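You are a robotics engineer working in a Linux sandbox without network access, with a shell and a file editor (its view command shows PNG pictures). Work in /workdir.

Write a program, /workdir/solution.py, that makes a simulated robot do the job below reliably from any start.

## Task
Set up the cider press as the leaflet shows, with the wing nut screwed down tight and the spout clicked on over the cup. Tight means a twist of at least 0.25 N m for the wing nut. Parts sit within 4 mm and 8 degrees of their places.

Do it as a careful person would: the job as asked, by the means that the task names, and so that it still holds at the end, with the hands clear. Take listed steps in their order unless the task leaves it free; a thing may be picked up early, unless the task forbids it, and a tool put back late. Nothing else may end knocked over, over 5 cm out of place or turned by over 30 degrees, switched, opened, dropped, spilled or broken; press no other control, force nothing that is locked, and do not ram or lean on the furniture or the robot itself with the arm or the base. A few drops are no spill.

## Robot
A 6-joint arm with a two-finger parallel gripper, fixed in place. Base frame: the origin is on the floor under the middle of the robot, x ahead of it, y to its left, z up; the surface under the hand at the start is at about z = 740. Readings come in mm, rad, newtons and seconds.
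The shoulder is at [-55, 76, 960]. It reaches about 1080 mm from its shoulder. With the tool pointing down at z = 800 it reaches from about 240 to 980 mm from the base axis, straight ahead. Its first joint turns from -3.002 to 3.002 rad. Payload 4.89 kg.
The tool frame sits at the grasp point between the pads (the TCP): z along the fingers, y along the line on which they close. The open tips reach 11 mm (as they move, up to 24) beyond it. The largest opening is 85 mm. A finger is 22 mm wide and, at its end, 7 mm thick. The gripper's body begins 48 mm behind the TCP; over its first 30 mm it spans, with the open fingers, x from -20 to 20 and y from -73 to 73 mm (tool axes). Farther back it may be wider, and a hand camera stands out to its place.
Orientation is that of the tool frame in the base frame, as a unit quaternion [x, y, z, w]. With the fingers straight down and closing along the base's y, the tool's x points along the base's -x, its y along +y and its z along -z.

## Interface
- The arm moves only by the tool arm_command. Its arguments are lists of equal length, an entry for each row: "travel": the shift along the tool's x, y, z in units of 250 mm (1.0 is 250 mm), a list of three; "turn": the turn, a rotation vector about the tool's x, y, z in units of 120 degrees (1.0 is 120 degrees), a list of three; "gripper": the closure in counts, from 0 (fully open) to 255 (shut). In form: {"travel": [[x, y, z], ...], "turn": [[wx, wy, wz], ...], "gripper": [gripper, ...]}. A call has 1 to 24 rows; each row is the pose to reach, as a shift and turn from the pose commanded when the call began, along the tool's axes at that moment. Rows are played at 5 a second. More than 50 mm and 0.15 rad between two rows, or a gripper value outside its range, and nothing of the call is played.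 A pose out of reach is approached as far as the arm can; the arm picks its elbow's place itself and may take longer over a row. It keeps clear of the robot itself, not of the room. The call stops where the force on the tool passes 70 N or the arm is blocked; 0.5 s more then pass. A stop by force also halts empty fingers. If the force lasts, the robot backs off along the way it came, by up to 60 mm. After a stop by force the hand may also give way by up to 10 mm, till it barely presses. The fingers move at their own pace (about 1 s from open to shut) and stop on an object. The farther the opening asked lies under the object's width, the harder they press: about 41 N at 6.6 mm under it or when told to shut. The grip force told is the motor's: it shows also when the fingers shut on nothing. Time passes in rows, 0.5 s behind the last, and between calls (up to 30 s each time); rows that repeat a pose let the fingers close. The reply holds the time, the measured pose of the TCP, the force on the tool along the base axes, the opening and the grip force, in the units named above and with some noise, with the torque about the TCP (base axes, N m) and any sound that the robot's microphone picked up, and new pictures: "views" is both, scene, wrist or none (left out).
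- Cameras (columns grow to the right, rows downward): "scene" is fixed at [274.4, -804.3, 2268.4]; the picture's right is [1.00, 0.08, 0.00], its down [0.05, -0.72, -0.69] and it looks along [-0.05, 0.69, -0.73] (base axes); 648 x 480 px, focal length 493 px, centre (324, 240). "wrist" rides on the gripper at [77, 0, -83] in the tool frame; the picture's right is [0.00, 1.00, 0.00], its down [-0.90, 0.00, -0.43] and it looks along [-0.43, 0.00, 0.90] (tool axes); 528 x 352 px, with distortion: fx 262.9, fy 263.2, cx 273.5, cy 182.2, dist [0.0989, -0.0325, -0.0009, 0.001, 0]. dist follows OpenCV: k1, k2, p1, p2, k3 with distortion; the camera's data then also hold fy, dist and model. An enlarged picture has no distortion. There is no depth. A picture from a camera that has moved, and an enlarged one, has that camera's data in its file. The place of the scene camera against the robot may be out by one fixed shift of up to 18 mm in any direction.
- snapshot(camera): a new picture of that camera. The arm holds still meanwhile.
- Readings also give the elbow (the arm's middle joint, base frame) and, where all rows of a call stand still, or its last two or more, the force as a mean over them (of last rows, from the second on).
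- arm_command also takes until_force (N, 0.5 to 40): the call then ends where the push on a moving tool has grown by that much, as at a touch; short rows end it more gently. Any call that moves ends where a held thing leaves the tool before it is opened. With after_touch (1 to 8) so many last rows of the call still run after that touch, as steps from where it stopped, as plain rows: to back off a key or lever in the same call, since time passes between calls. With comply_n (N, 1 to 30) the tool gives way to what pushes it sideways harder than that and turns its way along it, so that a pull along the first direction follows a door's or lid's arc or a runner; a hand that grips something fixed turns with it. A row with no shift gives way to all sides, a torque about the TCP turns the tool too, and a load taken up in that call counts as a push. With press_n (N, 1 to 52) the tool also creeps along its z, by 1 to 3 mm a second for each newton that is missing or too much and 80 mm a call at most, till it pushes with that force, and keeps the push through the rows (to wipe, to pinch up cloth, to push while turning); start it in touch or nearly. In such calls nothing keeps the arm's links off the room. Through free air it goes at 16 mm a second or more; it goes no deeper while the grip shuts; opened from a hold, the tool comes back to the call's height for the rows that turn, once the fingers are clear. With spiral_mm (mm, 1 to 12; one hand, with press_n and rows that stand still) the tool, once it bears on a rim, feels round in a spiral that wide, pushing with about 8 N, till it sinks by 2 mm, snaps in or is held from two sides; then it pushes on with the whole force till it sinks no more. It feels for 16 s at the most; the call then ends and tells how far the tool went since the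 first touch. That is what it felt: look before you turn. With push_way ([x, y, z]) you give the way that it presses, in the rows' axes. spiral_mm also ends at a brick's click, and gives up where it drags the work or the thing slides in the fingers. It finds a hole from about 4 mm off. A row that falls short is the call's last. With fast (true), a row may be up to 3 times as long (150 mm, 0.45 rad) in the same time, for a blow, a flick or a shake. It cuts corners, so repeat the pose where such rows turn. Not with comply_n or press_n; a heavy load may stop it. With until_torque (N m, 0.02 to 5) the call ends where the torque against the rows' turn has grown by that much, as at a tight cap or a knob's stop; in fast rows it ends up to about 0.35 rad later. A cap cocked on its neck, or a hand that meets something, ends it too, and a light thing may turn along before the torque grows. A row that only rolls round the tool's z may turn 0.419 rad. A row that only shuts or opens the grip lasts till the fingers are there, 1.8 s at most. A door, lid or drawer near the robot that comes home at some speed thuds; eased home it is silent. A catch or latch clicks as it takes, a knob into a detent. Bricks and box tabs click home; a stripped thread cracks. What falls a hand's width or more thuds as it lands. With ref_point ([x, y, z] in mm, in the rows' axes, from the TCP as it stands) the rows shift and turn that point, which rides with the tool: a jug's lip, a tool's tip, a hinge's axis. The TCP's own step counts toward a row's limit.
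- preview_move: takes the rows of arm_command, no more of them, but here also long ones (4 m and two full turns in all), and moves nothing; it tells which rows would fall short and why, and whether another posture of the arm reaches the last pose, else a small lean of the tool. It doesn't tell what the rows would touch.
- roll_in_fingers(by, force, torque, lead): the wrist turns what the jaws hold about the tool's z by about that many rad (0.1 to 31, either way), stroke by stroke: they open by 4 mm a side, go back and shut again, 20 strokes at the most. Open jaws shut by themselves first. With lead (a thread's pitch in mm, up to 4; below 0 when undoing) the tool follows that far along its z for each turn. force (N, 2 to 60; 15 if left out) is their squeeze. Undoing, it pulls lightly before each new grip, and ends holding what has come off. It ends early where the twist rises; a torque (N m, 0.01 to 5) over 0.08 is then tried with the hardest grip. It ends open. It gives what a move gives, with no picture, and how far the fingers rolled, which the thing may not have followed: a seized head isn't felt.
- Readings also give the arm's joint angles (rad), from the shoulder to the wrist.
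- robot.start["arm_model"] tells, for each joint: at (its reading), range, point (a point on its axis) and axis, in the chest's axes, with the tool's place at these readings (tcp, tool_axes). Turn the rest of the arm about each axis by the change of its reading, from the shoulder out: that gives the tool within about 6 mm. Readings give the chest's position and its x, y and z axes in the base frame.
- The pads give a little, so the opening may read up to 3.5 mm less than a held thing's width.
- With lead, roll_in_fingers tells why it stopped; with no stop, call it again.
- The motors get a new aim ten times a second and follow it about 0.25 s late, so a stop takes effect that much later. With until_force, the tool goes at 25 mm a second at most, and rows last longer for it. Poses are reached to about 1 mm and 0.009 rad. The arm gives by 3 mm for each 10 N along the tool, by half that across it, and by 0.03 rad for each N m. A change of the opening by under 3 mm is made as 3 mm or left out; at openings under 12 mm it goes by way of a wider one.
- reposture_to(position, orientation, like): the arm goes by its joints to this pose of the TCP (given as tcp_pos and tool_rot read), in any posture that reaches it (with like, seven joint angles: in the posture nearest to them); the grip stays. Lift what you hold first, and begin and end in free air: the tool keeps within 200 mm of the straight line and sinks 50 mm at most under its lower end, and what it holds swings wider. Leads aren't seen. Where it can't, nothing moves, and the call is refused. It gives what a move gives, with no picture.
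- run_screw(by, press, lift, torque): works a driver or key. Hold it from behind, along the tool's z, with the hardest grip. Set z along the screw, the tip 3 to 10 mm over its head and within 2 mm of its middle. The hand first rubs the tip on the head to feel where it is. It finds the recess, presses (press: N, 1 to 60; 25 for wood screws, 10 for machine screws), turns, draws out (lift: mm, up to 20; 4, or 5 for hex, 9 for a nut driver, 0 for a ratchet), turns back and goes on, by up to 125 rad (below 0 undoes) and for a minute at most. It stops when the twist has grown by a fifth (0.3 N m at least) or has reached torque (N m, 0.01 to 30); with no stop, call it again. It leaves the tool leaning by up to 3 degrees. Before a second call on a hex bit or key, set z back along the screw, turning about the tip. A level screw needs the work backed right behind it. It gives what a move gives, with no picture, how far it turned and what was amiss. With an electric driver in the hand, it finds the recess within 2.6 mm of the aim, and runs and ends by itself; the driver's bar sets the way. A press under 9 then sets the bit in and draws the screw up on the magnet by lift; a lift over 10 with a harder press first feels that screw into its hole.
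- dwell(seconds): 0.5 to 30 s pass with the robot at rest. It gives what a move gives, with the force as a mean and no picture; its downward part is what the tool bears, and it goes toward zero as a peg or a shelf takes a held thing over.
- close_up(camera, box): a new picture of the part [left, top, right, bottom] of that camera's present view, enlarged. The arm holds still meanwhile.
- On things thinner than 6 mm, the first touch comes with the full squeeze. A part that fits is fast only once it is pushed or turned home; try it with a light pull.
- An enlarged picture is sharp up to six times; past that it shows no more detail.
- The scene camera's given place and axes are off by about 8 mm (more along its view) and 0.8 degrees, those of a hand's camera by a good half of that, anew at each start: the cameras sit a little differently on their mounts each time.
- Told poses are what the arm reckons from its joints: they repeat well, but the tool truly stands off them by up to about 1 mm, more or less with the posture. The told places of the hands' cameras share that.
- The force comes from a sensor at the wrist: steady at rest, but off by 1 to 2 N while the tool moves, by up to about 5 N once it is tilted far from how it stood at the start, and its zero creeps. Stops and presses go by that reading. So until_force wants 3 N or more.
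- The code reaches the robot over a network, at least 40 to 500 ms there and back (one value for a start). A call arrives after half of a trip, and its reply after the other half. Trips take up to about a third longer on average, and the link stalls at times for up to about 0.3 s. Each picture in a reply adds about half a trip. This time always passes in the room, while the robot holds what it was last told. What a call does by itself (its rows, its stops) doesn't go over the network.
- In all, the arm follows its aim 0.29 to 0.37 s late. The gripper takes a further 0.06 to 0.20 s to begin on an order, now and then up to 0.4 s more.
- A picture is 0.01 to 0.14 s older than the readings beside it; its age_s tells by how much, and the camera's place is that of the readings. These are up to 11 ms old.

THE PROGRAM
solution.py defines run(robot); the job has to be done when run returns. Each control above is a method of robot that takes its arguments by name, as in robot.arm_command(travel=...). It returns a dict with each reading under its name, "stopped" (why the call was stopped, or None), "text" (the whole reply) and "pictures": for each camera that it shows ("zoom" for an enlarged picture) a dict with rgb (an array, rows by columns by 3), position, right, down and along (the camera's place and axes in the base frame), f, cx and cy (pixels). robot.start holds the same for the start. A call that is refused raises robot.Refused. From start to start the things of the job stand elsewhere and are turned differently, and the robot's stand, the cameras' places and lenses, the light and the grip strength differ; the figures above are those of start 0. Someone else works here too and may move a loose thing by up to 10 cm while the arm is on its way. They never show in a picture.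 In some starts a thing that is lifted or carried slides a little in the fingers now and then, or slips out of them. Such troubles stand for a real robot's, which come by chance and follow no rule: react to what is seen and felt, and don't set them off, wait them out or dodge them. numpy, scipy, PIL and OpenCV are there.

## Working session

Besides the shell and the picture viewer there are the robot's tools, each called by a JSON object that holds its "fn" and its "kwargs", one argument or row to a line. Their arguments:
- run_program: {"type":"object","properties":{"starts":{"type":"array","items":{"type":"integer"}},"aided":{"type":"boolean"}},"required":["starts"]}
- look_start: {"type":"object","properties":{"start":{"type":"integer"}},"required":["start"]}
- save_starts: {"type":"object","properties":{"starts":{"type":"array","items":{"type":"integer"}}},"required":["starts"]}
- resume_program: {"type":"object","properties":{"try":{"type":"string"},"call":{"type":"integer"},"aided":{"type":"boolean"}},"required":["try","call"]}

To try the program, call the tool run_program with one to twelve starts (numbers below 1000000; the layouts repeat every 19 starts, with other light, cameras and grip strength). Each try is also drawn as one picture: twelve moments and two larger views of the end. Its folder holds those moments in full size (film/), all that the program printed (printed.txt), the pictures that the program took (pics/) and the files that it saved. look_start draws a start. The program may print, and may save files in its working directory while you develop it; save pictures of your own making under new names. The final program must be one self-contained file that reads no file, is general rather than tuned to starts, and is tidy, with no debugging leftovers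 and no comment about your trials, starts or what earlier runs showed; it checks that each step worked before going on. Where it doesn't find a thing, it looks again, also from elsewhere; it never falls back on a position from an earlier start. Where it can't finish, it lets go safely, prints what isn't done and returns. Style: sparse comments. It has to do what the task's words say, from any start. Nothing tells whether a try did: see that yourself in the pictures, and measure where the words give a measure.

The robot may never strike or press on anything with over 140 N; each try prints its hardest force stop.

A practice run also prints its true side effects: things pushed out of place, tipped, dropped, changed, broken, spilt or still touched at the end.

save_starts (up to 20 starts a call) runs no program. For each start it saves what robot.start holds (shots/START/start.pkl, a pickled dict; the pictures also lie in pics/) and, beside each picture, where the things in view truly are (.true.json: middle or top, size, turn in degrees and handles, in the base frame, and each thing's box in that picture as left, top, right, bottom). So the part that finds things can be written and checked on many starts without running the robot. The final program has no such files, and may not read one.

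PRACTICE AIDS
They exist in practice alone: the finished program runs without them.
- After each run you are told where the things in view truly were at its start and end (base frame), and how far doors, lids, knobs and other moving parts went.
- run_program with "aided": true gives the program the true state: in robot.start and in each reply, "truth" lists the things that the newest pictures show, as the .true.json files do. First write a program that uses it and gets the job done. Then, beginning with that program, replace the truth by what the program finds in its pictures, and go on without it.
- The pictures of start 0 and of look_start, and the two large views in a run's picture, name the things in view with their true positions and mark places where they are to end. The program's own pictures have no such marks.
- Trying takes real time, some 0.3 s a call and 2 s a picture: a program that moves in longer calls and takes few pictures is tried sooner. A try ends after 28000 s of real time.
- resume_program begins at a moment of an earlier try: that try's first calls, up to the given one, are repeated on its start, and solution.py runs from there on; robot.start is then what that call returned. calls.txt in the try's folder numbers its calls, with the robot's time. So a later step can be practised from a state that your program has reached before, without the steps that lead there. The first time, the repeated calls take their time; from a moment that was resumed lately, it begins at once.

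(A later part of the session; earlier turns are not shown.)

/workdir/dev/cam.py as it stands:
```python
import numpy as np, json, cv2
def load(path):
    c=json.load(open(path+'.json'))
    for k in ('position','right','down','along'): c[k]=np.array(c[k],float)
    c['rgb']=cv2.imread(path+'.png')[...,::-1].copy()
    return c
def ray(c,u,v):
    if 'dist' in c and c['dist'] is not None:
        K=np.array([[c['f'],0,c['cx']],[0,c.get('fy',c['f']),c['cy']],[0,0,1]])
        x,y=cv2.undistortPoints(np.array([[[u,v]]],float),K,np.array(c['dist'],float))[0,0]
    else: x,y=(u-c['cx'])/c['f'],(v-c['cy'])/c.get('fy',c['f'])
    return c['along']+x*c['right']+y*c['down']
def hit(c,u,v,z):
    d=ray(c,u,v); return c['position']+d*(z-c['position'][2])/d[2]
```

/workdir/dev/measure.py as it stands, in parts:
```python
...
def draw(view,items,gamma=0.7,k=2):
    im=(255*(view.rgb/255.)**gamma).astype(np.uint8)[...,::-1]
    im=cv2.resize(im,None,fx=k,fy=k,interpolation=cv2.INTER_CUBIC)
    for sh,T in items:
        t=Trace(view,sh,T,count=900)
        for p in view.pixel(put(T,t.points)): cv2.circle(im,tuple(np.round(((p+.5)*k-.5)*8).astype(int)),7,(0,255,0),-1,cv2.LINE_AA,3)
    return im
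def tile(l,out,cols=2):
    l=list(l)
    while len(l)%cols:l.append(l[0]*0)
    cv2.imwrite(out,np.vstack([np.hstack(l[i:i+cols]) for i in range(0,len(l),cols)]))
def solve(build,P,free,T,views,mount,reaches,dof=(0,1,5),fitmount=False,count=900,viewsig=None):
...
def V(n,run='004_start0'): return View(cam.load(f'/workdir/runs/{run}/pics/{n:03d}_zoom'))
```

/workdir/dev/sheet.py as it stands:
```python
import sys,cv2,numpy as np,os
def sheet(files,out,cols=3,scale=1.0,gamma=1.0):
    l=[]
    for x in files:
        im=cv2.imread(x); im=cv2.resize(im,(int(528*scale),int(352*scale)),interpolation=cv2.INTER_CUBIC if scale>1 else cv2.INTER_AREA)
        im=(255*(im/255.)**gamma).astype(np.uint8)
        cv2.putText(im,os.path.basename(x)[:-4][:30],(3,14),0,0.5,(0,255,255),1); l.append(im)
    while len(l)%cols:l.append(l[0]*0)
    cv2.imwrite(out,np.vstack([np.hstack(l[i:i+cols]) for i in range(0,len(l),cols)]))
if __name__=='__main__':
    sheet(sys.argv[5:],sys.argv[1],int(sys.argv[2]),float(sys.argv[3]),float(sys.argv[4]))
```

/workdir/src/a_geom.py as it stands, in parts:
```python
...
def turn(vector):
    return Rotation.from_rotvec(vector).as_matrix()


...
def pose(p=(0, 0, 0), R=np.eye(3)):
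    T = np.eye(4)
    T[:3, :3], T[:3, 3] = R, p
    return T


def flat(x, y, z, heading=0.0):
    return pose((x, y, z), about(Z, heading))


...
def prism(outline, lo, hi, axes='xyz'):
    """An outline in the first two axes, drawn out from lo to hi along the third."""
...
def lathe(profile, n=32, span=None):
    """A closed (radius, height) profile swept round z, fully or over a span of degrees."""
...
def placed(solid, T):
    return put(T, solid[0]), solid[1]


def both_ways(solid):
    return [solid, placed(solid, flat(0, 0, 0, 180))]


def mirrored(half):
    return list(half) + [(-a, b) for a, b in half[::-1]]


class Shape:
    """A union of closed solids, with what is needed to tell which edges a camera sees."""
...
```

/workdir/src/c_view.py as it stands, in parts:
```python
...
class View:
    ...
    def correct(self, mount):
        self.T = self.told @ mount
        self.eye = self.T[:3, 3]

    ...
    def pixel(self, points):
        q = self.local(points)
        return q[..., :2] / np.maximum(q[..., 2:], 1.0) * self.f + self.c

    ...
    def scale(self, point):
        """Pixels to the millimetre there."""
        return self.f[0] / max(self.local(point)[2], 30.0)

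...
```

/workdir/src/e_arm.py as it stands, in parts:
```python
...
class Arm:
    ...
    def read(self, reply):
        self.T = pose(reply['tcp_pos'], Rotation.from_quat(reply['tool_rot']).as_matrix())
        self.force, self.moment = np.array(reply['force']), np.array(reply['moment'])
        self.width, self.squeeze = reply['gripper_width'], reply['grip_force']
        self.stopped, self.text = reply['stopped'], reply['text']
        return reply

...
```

View /workdir/pics/a.png

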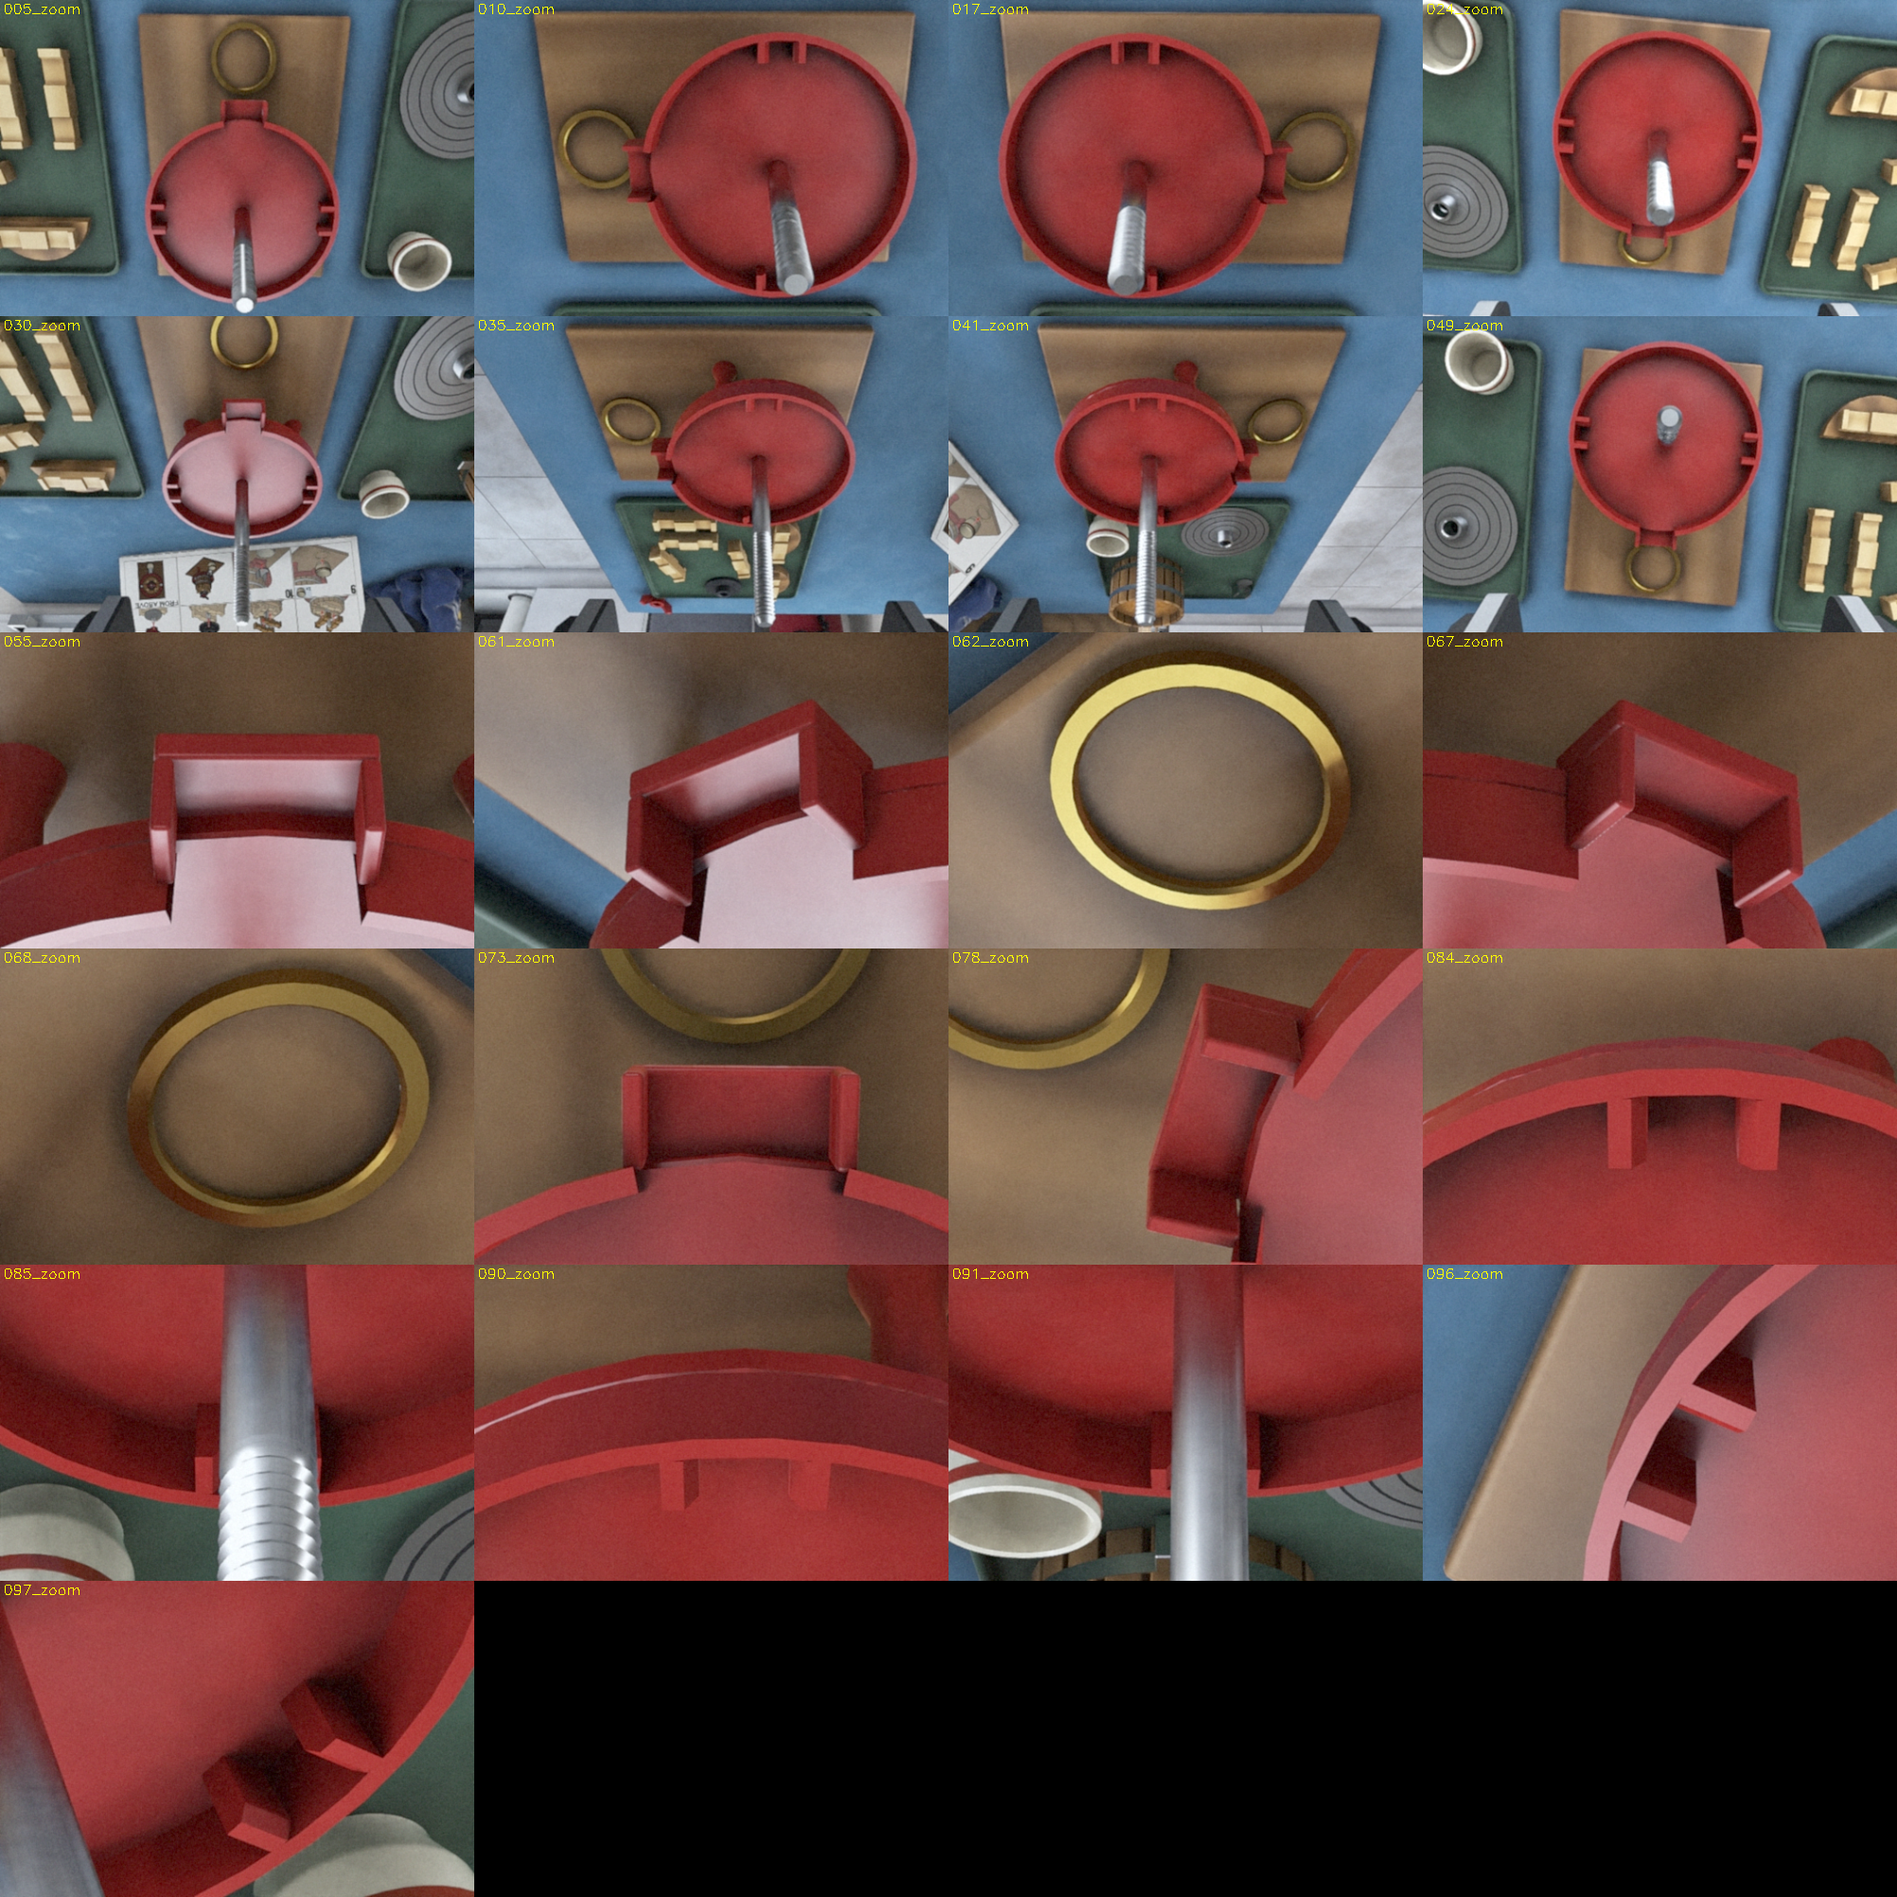

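```bash
cd /workdir; cat > /tmp/m1.py <<'E'
exec(open('/workdir/dev/measure.py').read())
def stand(P):
    g=type('o',(),P)
    return Shape(box(-g.bx,g.bx,g.by0,g.by1,0,g.bz),
      lathe([(g.ri,g.fz),(g.ro,g.fz),(g.ro,g.rz),(g.ri,g.rz)],28,(-90+g.gap,270-g.gap)),
      lathe([(.01,g.uz),(g.fr,g.uz),(g.fr,g.fz),(.01,g.fz)],32),
      lathe([(.01,g.fz),(g.pr,g.fz),(g.pr,g.pc),(g.pt,g.pz),(.01,g.pz)],24),
      placed(lathe([(g.qi,g.bz),(g.qo,g.bz),(g.qo,g.qz),(g.qi+g.qc,g.qz),(g.qi,g.qz-g.qd)]),flat(0,g.qy,0)),
      prism(mirrored([(g.so,g.sb),(g.so,g.st),(g.si,g.st),(g.si,g.sf)]),g.sy,-79,'xzy'),
      *[s for k in (1,-1) for s in both_ways(prism([(k*g.lo,g.fz),(k*g.lo,g.lz),(k*g.lt,g.lz),(k*g.li,g.lc),(k*g.li,g.fz)],g.lr,77,'yzx'))])
P=dict(bx=90,by0=-158,by1=90,bz=10,ri=78,ro=82,fr=82,rz=81,fz=66,uz=60,gap=12,pr=7,pc=218,pt=4.5,pz=223.5,qi=22,qo=27,qz=14,qc=1,qd=1.5,qy=-122,so=18,si=15,sb=58,st=76,sf=62,sy=-94,lo=13,lt=10,li=8,lz=81,lc=76,lr=66)
T=flat(638,341,740,-45)
R='006_start0'
vs=[V(n,R) for n in (5,10,17,24,30,35,41,49,55,61,62,67,68,73,78,84,85,90,91,96,97)]
m=np.eye(4)
if __name__=='__main__':
    P,T,m=solve(stand,P,[],T,vs[:8],m,[6,6,6,4,4,4,3,3,3],fitmount=True,dof=())
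    P,T,m=solve(stand,P,['ri','ro','rz','qi','qo','qy','bz','bx','by0','pz'],T,vs[:8],m,[4,3,3,3,2,2,2,2,1.5,1.5,1,1,1],fitmount=True)
    P,T,m=solve(stand,P,list(P),T,vs,m,[2,2,2,2,1.5,1.5,1.5,1,1,1,1,.7,.7,.7],fitmount=True,viewsig=0.5)
    import pickle; pickle.dump((P,T,m),open('/tmp/stand.pkl','wb'))
    for v in vs: v.correct(m)
    tile([draw(vs[i],[(stand(P),T)]) for i in (5,9,10,20)],'/workdir/pics/a.png')
E
time python3 /tmp/m1.py
```

```text
score [0.18 0.31 0.2  0.3  0.22 0.23 0.25 0.25]
T [638. 341. 740.] -45.00000000000001 0.0
{}
mount [ 3.61  4.78 -0.1 ] [ 1.21 -0.9  -0.54]
score [0.36 0.54 0.39 0.44 0.27 0.34 0.3  0.45]
T [637.09 340.76 740.  ] -45.52344361652196 1.4787793334710982e-06
{'ri': 78.21, 'ro': 82.45, 'rz': 80.83, 'qi': 22.75, 'qo': 26.14, 'qy': -123.44, 'bz': 5.47, 'bx': 90.92, 'by0': -160.77, 'pz': 224.05}
mount [-0.08  2.04 -3.87] [ 0.89 -0.62 -0.09]
score [0.48 0.54 0.49 0.56 0.31 0.33 0.29 0.45 0.24 0.24 0.19 0.22 0.21 0.25 0.29 0.16 0.14 0.21 0.19 0.14 0.25]
T [637.2  340.55 740.  ] -45.69487624086469 2.2588727439225506e-06
{'bx': 90.35, 'by0': -159.01, 'by1': 89.9, 'bz': 6.98, 'ri': 77.83, 'ro': 81.7, 'fr': 80.25, 'rz': 81.03, 'fz': 66.23, 'uz': 58.96, 'gap': 11.91, 'pr': 7.47, 'pc': 214.63, 'pt': 4.73, 'pz': 222.89, 'qi': 23.03, 'qo': 26.45, 'qz': 14.39, 'qc': 0.14, 'qd': 0.23, 'qy': -122.74, 'so': 17.36, 'si': 14.94, 'sb': 58.59, 'st': 77.46, 'sf': 62.78, 'sy': -93.69, 'lo': 12.85, 'lt': 9.2, 'li': 7.66, 'lz': 84.34, 'lc': 76.56, 'lr': 65.92}
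mount [-1.14  2.1  -1.9 ] [ 0.91 -0.52  0.18]
[[ 0.71  0.28  0.68  0.35  0.26 -0.06  0.15  0.01 -0.45  0.12 -0.4  -0.04  0.07  0.5  -0.45 -0.71 -0.33  0.21 -0.5  -0.51  0.1 ]
 [-0.18  0.16  0.31  0.4  -0.23  0.06  0.19 -0.03  0.87 -0.73  0.2   0.08  0.03 -0.49 -0.15  0.35 -0.77  0.03 -0.6   0.5  -0.01]
 [-0.01 -0.    0.09 -0.02  0.04 -0.2   0.08  0.06  0.3  -0.   -0.19  0.2  -0.01 -0.12 -0.13  0.24 -0.35 -0.11 -0.13  0.11  0.15]]
real	0m11.054s
user	0m17.892s
sys	0m0.181s
```

View /workdir/pics/a.png

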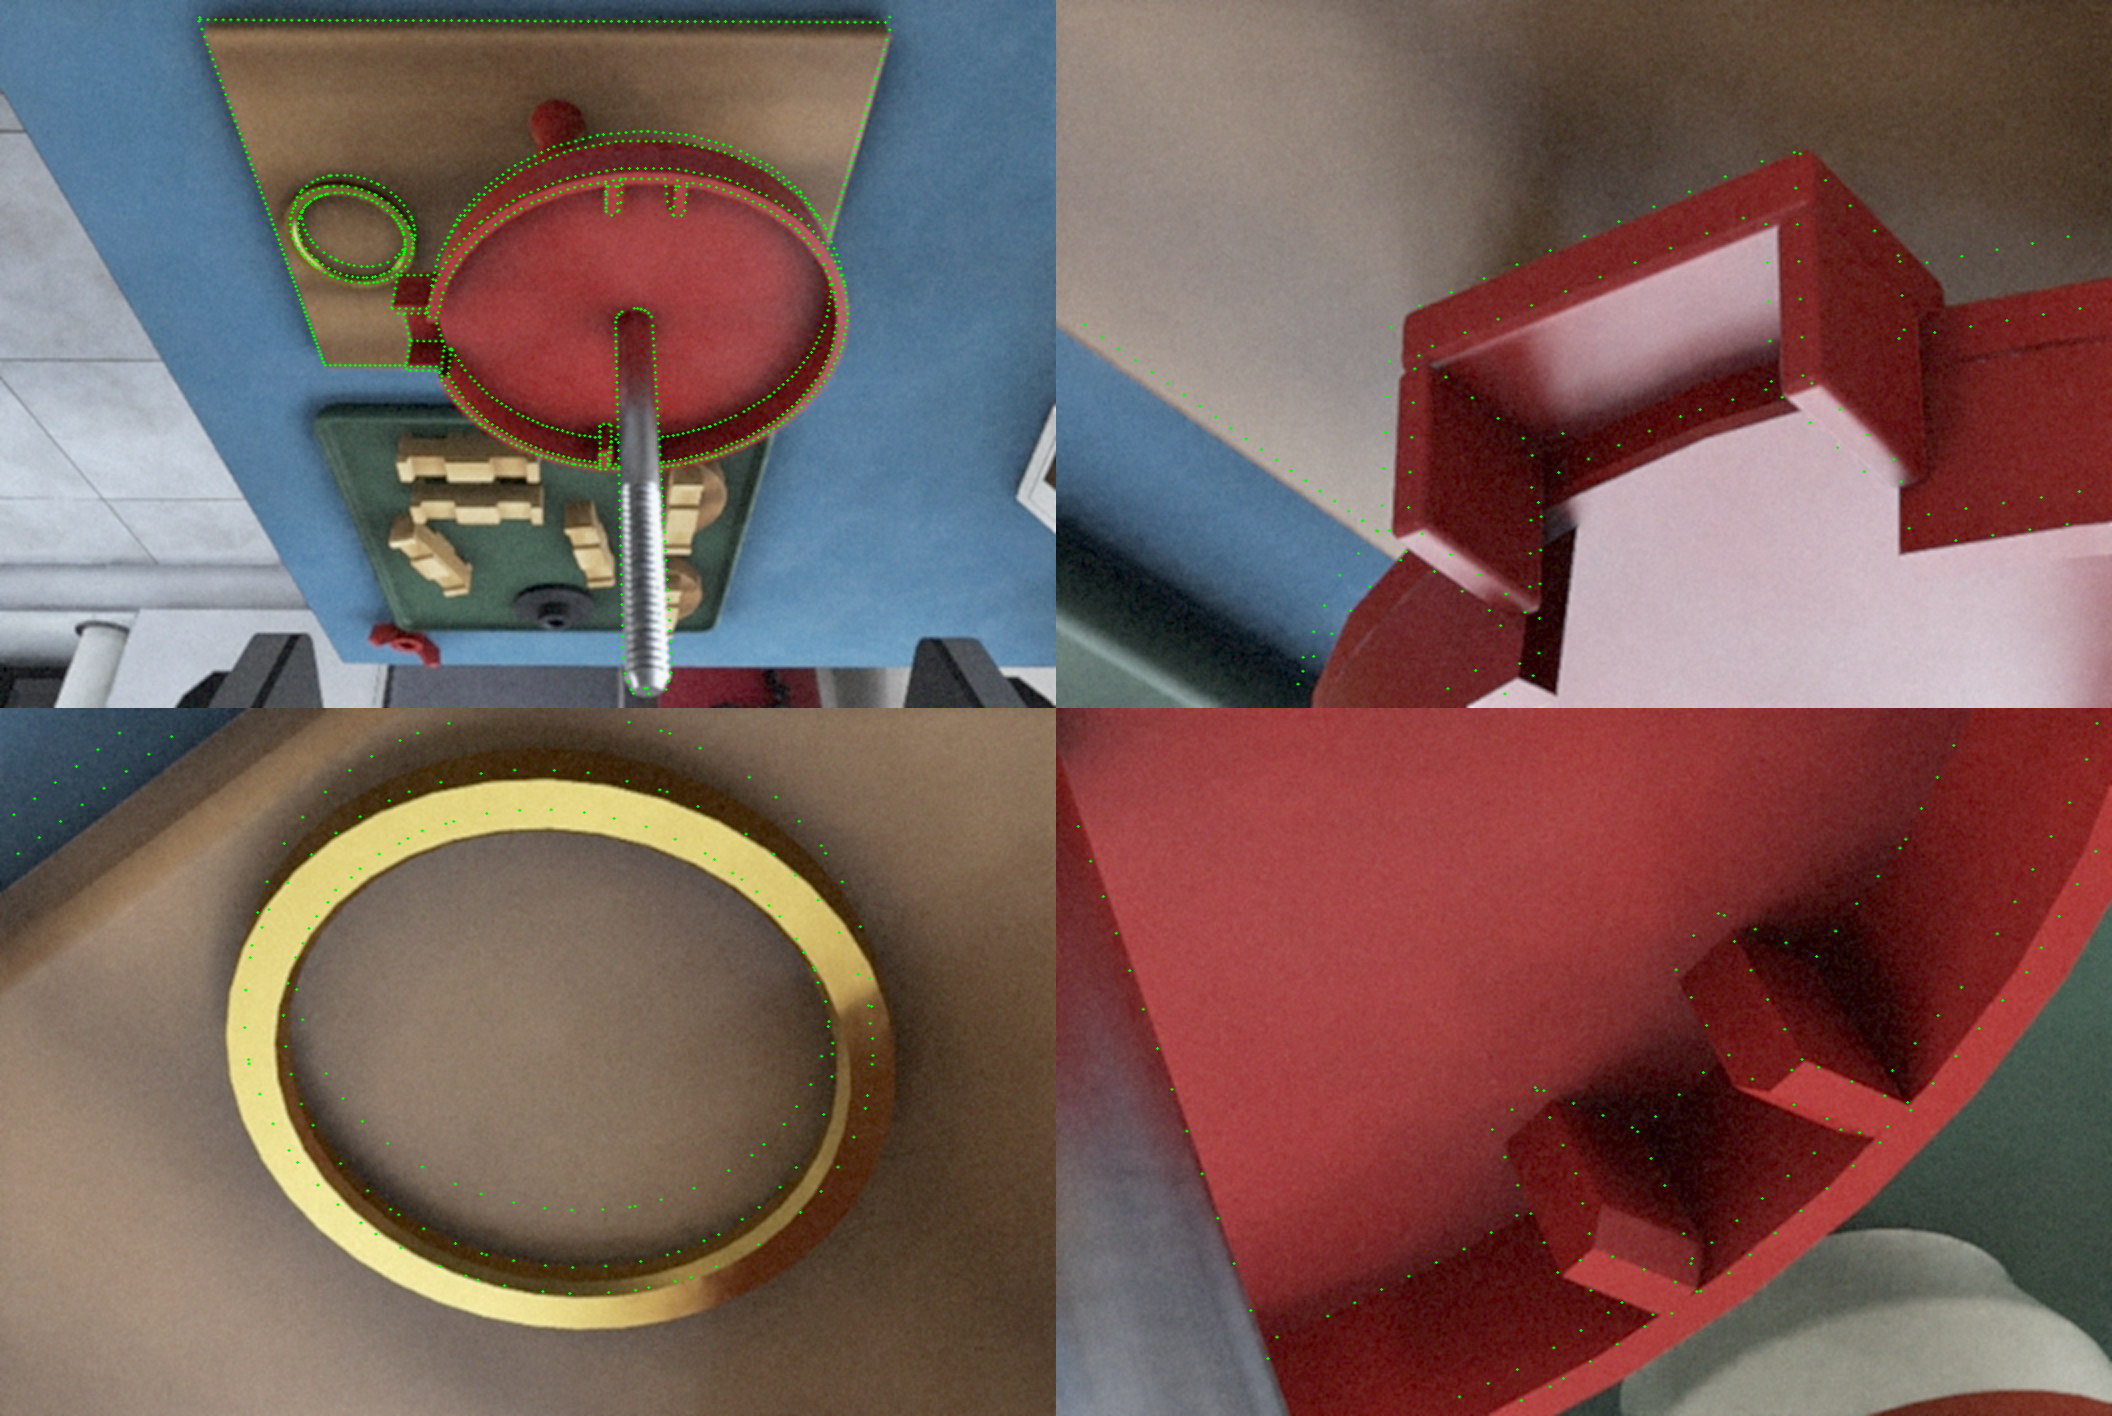

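```bash
cd /workdir; cat > /tmp/ba.py <<'E'
exec(open('/workdir/dev/measure.py').read())
from scipy.optimize import least_squares
R='006_start0'
def a(u,v): return np.array([u%483,v%322])/483*528-.5
def b(u,v): return np.array([u%1056,v%707])/2-.5
O={'FR':[(5,a(143,14)),(10,a(578,266)),(17,a(1405,15)),(24,a(1757,277)),(35,a(628,488)),(41,a(1370,337)),(49,a(1767,617))],
'FL':[(5,a(355,17)),(10,a(546,14)),(17,a(1375,267)),(24,a(1590,264)),(35,a(578,335)),(41,a(1319,489)),(49,a(1594,601))],
'BL':[(10,a(932,14)),(17,a(1043,267)),(24,a(1590,11)),(35,a(889,335)),(49,a(1614,356))],
'BR':[(10,a(908,267)),(17,a(1020,11)),(24,a(1803,31)),(41,a(1057,335)),(49,a(1795,371))],
'post':[(5,a(249,311)),(10,a(810,289)),(17,a(1144,289)),(24,a(1691,218)),(35,a(779,633)),(41,a(1166,634)),(49,a(1700,426))],
'ring':[(5,a(248,60)),(10,a(607,152)),(17,a(1340,152)),(35,a(641,429)),(41,a(1299,429)),(49,a(1683,579)),(62,a(1222,803)),(68,a(284,1127))],
'seat_top_out_R':[(55,a(153,843)),(61,a(639,886)),(67,a(253,822)),(73,a(635,1092)),(78,a(1168,1250))],
'seat_floor_in_R':[(55,a(178,774)),(61,a(661,808)),(73,a(660,1088))],
'seat_floor_in_L':[(55,a(366,775)),(61,a(814,747)),(73,a(845,1088))],
'seat_bot_R':[(55,a(158,748)),(61,a(644,787)),(67,a(1650,713))],
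'seat_bot_L':[(55,a(386,750)),(61,a(830,712)),(67,a(1830,790))],
'floor_tip':[(55,a(272,851)),(61,a(778,840)),(73,a(752,1180))],
'wall_out_R':[(55,a(170,928)),(61,a(696,952)),(67,a(1607,895)),(73,a(647,1189))],
'wall_out_L':[(55,a(373,929)),(61,a(869,895)),(73,a(863,1191))],
'slot1':[(84,a(1638,1190)),(90,a(674,1537)),(96,a(1788,1437))],
'slot2':[(84,a(1810,1191)),(90,a(843,1537)),(96,a(1715,1569))],
}
O['seat_top_out_R'][2]=(67,a(1652,822))
vs={n:V(n,R) for n in {o[0] for l in O.values() for o in l}}
S=flat(638,341,740,-45)
def res(x):
    m=pose(x[:3],turn(x[3:6]/100))
    for v in vs.values(): v.correct(m)
    return np.concatenate([(vs[n].pixel(put(S,x[6+3*i:9+3*i]))-p)/vs[n].scale(put(S,x[6+3*i:9+3*i])) for i,l in enumerate(O.values()) for n,p in l])
x=np.r_[np.zeros(6),np.tile([0,0,50.],len(O))]
r=least_squares(res,x); r=least_squares(res,r.x,loss='soft_l1',f_scale=.5); x=r.x
print(x[:3],np.degrees(x[3:6]/100),np.median(abs(r.fun)))
for i,k in enumerate(O): print(k,x[6+3*i:9+3*i])
import pickle; pickle.dump(pose(x[:3],turn(x[3:6]/100)),open('/tmp/mount.pkl','wb'))
print(r.fun.round(1))
E
python3 /tmp/ba.py
```

```text
[-2.5  -2.2  26.41] [ 0.66 -0.31 -0.03] 0.26816775811573496
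FR [  78.95 -146.41   17.67]
FL [ -81.79 -145.47   17.32]
BL [-80.92  77.81  19.14]
BR [80.72 77.12 20.2 ]
post [ -0.84  -2.74 209.21]
ring [  -1.32 -117.58   19.61]
seat_top_out_R [ 13.27 -94.59  75.29]
seat_floor_in_R [ 10.79 -94.33  63.31]
seat_floor_in_L [-13.91 -94.47  63.73]
seat_bot_R [ 13.46 -94.19  58.72]
seat_bot_L [-16.64 -93.98  58.81]
floor_tip [ -1.4  -82.68  66.9 ]
wall_out_R [ 11.99 -83.08  80.16]
wall_out_L [-14.74 -82.92  80.22]
slot1 [53.21  9.86 67.28]
slot2 [ 74.33 -10.44 116.96]
[ -1.1   0.4   2.3  -0.6   0.4   0.4  -1.7   3.    4.6   0.3   0.4  -0.9  -0.5   0.1  -0.3  -0.1  -0.3   0.   -6.   -0.    0.2   2.7  -1.2  -0.6 -10.1   0.5   1.1  -0.2
  -0.7  -1.    0.7  -0.3   0.2  -0.7   0.1   0.6  -0.2  -0.4  -2.7   0.2  -0.4   0.8   0.2  -0.3  -0.5  -0.   -0.1   1.2  -0.3  -1.2   0.2  -1.2   0.6  -0.9   0.1  -0.1
   0.3   0.5   0.3   0.4  -0.3  -1.2  -0.2  -1.8   1.   -0.4   0.4   0.7   0.3  -1.2   3.   -0.2   0.5   0.6   1.8   0.5  -2.8   0.2   0.3   0.2  -0.1   0.2  -0.2  -0.5
   0.3   0.2  -0.2   0.1   0.   -0.   -0.5   0.    0.3   0.3   0.    0.   -0.4  -0.1   0.2   0.2   0.2   0.1  -0.1   0.1  -0.   -0.2  -0.2  -0.    0.   -0.2   0.    0.3
  -0.3  -0.1   0.1   0.1   0.2  -0.   -0.1  -0.    0.   -0.1   0.2   0.1  -0.1   0.1  -0.   -0.   -0.1   0.    0.1   0.1   0.3   0.6   0.3  -7.4  -0.3  10.6   0.1  -0.2
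  -0.9  15.8   0.   -2.9]
```

```bash
cd /workdir; cat runs/006_start0/pics/010_zoom.json; echo; cat runs/006_start0/pics/035_zoom.json; echo; sed -i "/^'slot/d" /tmp/ba.py; cat >> /tmp/ba.py <<'E'
k=0
for name,l in O.items():
    print(name,[(n,r.fun[k+2*i:k+2*i+2].round(1).tolist()) for i,(n,p) in enumerate(l)]); k+=2*len(l)
E
python3 /tmp/ba.py; python3 dev/sheet.py pics/a.png 2 2 0.7 runs/006_start0/pics/{010,017,035,041}_zoom.png
```

```text
{"position": [555.5, 401.9, 1155.1], "right": [0.712, 0.7022, -0.0006], "down": [0.6345, -0.643, 0.4288], "along": [0.3007, -0.3057, -0.9034], "f": 646.6, "cx": 303.9, "cy": 289.6, "age_s": 0.036}
{"position": [454.4, 502.6, 1053.8], "right": [0.7081, 0.7062, -0.0014], "down": [0.3992, -0.3987, 0.8256], "along": [0.5824, -0.5852, -0.5642], "f": 423.8, "cx": 293.1, "cy": 239.2, "age_s": 0.045}
[-2.87 -1.25  8.99] [ 0.43 -0.26 -0.07] 0.24113876823386513
FR [  83.58 -153.51   13.64]
FL [ -86.22 -152.67   13.18]
BL [-85.46  82.96  14.65]
BR [85.25 82.36 15.87]
post [ -0.87  -1.8  215.25]
ring [  -1.22 -122.63   16.75]
seat_top_out_R [ 14.71 -95.14  76.35]
seat_floor_in_R [ 11.97 -94.82  63.18]
seat_floor_in_L [-15.23 -94.98  63.59]
seat_bot_R [ 14.9  -94.69  58.12]
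seat_bot_L [-18.26 -94.51  58.22]
floor_tip [ -1.47 -82.    67.14]
wall_out_R [ 13.27 -82.47  81.71]
wall_out_L [-16.17 -82.32  81.78]
[ -1.3   0.5   2.5  -0.7   0.5   0.3  -1.9   2.8   5.1   0.2   0.4  -0.6  -0.4   0.2  -0.1   0.   -0.4  -0.1  -6.5  -0.2   0.2   2.6  -1.2  -0.3 -10.9   0.3   0.9  -0.1
  -0.7  -1.1   0.9  -0.7   0.1  -0.8  -0.    0.8  -0.5  -0.7  -3.1  -0.   -0.4   0.7   0.2  -0.3  -0.4   0.    0.2   1.   -0.2  -0.6   0.4  -0.8   0.5  -0.5   0.1   0.2
   0.4   0.3   0.2   0.2  -0.3  -0.8  -0.2  -1.2   1.3  -0.1   0.1   0.9   0.8  -0.4   2.8   0.6   0.5   0.4   0.4   0.1  -1.7  -0.2   0.3   0.2  -0.2   0.1  -0.2  -0.5
   0.4   0.2  -0.2   0.   -0.    0.   -0.6  -0.    0.4   0.3   0.    0.1  -0.4  -0.1   0.3   0.2   0.2   0.1  -0.1   0.   -0.   -0.1  -0.2  -0.    0.   -0.3   0.    0.3
  -0.3  -0.1   0.1   0.1   0.2  -0.   -0.2  -0.   -0.   -0.2   0.2   0.1  -0.1   0.1  -0.1  -0.   -0.1   0.    0.2   0.1]
FR [(5, [-1.3, 0.5]), (10, [2.5, -0.7]), (17, [0.5, 0.3]), (24, [-1.9, 2.8]), (35, [5.1, 0.2]), (41, [0.4, -0.6]), (49, [-0.4, 0.2])]
FL [(5, [-0.1, 0.0]), (10, [-0.4, -0.1]), (17, [-6.5, -0.2]), (24, [0.2, 2.6]), (35, [-1.2, -0.3]), (41, [-10.9, 0.3]), (49, [0.9, -0.1])]
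BL [(10, [-0.7, -1.1]), (17, [0.9, -0.7]), (24, [0.1, -0.8]), (35, [-0.0, 0.8]), (49, [-0.5, -0.7])]
BR [(10, [-3.1, -0.0]), (17, [-0.4, 0.7]), (24, [0.2, -0.3]), (41, [-0.4, 0.0]), (49, [0.2, 1.0])]
post [(5, [-0.2, -0.6]), (10, [0.4, -0.8]), (17, [0.5, -0.5]), (24, [0.1, 0.2]), (35, [0.4, 0.3]), (41, [0.2, 0.2]), (49, [-0.3, -0.8])]
ring [(5, [-0.2, -1.2]), (10, [1.3, -0.1]), (17, [0.1, 0.9]), (35, [0.8, -0.4]), (41, [2.8, 0.6]), (49, [0.5, 0.4]), (62, [0.4, 0.1]), (68, [-1.7, -0.2])]
seat_top_out_R [(55, [0.3, 0.2]), (61, [-0.2, 0.1]), (67, [-0.2, -0.5]), (73, [0.4, 0.2]), (78, [-0.2, 0.0])]
seat_floor_in_R [(55, [-0.0, 0.0]), (61, [-0.6, -0.0]), (73, [0.4, 0.3])]
seat_floor_in_L [(55, [0.0, 0.1]), (61, [-0.4, -0.1]), (73, [0.3, 0.2])]
seat_bot_R [(55, [0.2, 0.1]), (61, [-0.1, 0.0]), (67, [-0.0, -0.1])]
seat_bot_L [(55, [-0.2, -0.0]), (61, [0.0, -0.3]), (67, [0.0, 0.3])]
floor_tip [(55, [-0.3, -0.1]), (61, [0.1, 0.1]), (73, [0.2, -0.0])]
wall_out_R [(55, [-0.2, -0.0]), (61, [-0.0, -0.2]), (67, [0.2, 0.1]), (73, [-0.1, 0.1])]
wall_out_L [(55, [-0.1, -0.0]), (61, [-0.1, 0.0]), (73, [0.2, 0.1])]
```

View /workdir/pics/a.png

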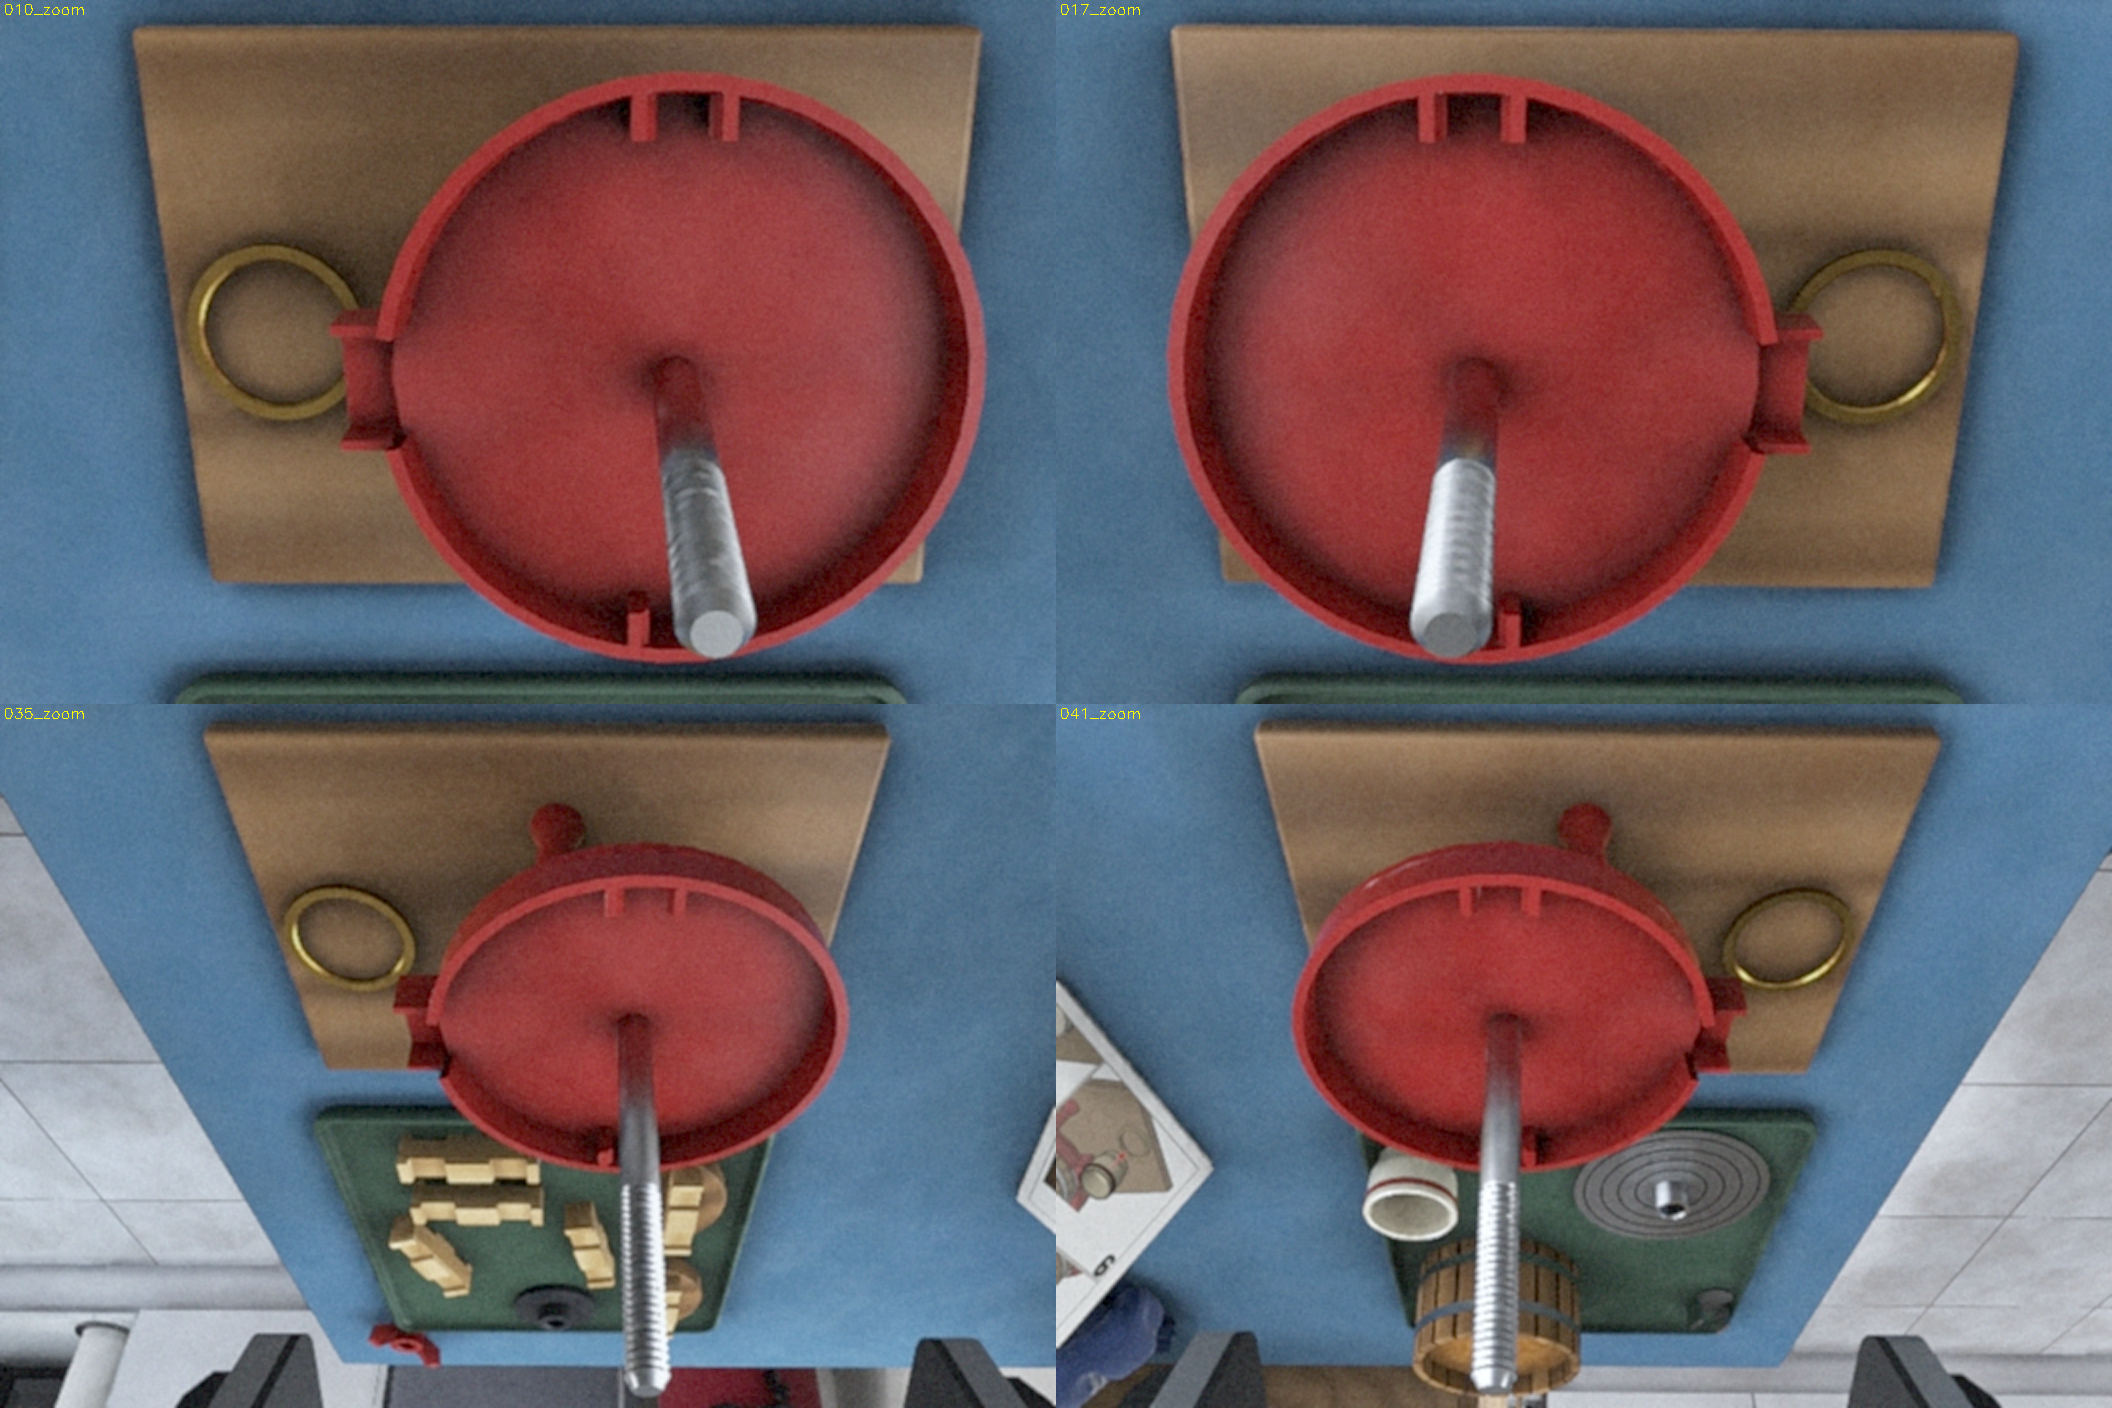

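```bash
cd /workdir; python3 - <<'E'
s=open('/tmp/ba.py').read()
s=s.replace("def b(u,v): return np.array([u%1056,v%707])","def b(u,v): return np.array([u%1056,v%704])")
s=s.replace("vs={n:","""O['FR']=[(5,a(143,14)),(10,b(214,582)),(17,b(2020,36)),(35,b(329,1067)),(41,b(1942,739)),(49,a(1767,617))]
O['FL']=[(5,a(355,17)),(10,b(133,31)),(17,b(1933,587)),(35,b(204,736)),(41,b(1806,1072)),(49,a(1594,601))]
O['BL']=[(10,b(983,30)),(17,b(1225,583)),(24,a(1590,11)),(35,b(890,736)),(49,a(1614,356))]
O['BR']=[(10,b(919,583)),(17,b(1171,27)),(24,a(1803,31)),(41,b(1254,734)),(49,a(1795,371))]
O['post']=[(5,a(249,311)),(10,b(716,634)),(17,b(1451,634)),(24,a(1691,218)),(35,b(648,1390)),(41,b(1494,1388)),(49,a(1700,426))]
O['ring']=[(10,b(275,333)),(17,b(1871,337)),(35,b(349,939)),(41,b(1787,939)),(49,a(1683,579)),(62,a(1222,803)),(68,a(284,1127))]
vs={n:""")
s=s.replace("for n,p in l])\nx=","for n,p in l]+[3*np.array([x[6]-x[9]-180,x[15]-x[12]-180,x[13]-x[10]-248,x[16]-x[7]-248])])\nx=")
open('/tmp/ba.py','w').write(s)
E
python3 /tmp/ba.py | grep -v '^ '
```

```text
[-3.88 -0.07 -9.01] [ 0.25 -0.11 -0.22] 0.1984312908033758
FR [  88.9 -160.3   10.8]
FL [ -90.76 -160.1    11.12]
BL [-90.41  87.94  11.17]
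BR [89.54 87.81 12.2 ]
post [ -0.87  -1.19 222.55]
ring [  -1.19 -127.42   14.05]
seat_top_out_R [ 16.43 -95.68  77.58]
seat_floor_in_R [ 13.46 -95.18  63.1 ]
seat_floor_in_L [-16.32 -95.44  63.48]
seat_bot_R [ 16.65 -95.15  57.69]
seat_bot_L [-19.64 -95.07  57.76]
floor_tip [ -1.28 -81.19  67.44]
wall_out_R [ 14.82 -81.74  83.46]
wall_out_L [-17.4  -81.62  83.42]
[-2.   0.9  0.4 -0.1 -0.6 -0.9 -0.6  1.2 -0.4 -0.5 -0.   0.3  0.8  0.3  0.3 -0.5 -0.7 -0.3 -0.1 -0.5  0.1  0.6 -0.1  0.4 -1.1 -0.9  0.6 -0.3 -0.1 -0.7 -0.8  0.4 -1.2
FR [(5, [-2.0, 0.9]), (10, [0.4, -0.1]), (17, [-0.6, -0.9]), (35, [-0.6, 1.2]), (41, [-0.4, -0.5]), (49, [-0.0, 0.3])]
FL [(5, [0.8, 0.3]), (10, [0.3, -0.5]), (17, [-0.7, -0.3]), (35, [-0.1, -0.5]), (41, [0.1, 0.6]), (49, [-0.1, 0.4])]
BL [(10, [-1.1, -0.9]), (17, [0.6, -0.3]), (24, [-0.1, -0.7]), (35, [-0.8, 0.4]), (49, [-1.2, -1.3])]
BR [(10, [0.1, 0.2]), (17, [0.4, -0.1]), (24, [0.2, -0.0]), (41, [0.3, 0.1]), (49, [0.2, 0.8])]
post [(5, [0.0, 0.2]), (10, [0.3, -0.3]), (17, [-0.1, -0.1]), (24, [0.4, 1.3]), (35, [-0.1, -0.7]), (41, [0.2, 0.3]), (49, [0.1, -0.1])]
ring [(10, [0.6, -0.3]), (17, [0.1, 0.1]), (35, [0.2, -0.2]), (41, [0.7, 1.5]), (49, [0.2, -0.2]), (62, [-0.4, -0.1]), (68, [-0.3, -0.1])]
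seat_top_out_R [(55, [0.3, 0.2]), (61, [-0.2, 0.1]), (67, [-0.3, -0.5]), (73, [0.5, 0.0]), (78, [-0.1, 0.1])]
seat_floor_in_R [(55, [-0.0, 0.1]), (61, [-0.6, -0.1]), (73, [0.4, 0.3])]
seat_floor_in_L [(55, [-0.0, 0.1]), (61, [-0.4, -0.1]), (73, [0.3, 0.2])]
seat_bot_R [(55, [0.2, 0.2]), (61, [-0.1, 0.0]), (67, [-0.0, -0.2])]
seat_bot_L [(55, [-0.2, -0.0]), (61, [0.0, -0.2]), (67, [0.0, 0.3])]
floor_tip [(55, [-0.4, -0.1]), (61, [0.2, 0.1]), (73, [0.2, -0.1])]
wall_out_R [(55, [-0.2, 0.0]), (61, [-0.0, -0.2]), (67, [0.1, 0.1]), (73, [-0.0, 0.1])]
wall_out_L [(55, [-0.1, -0.0]), (61, [-0.1, 0.0]), (73, [0.2, 0.1])]
```

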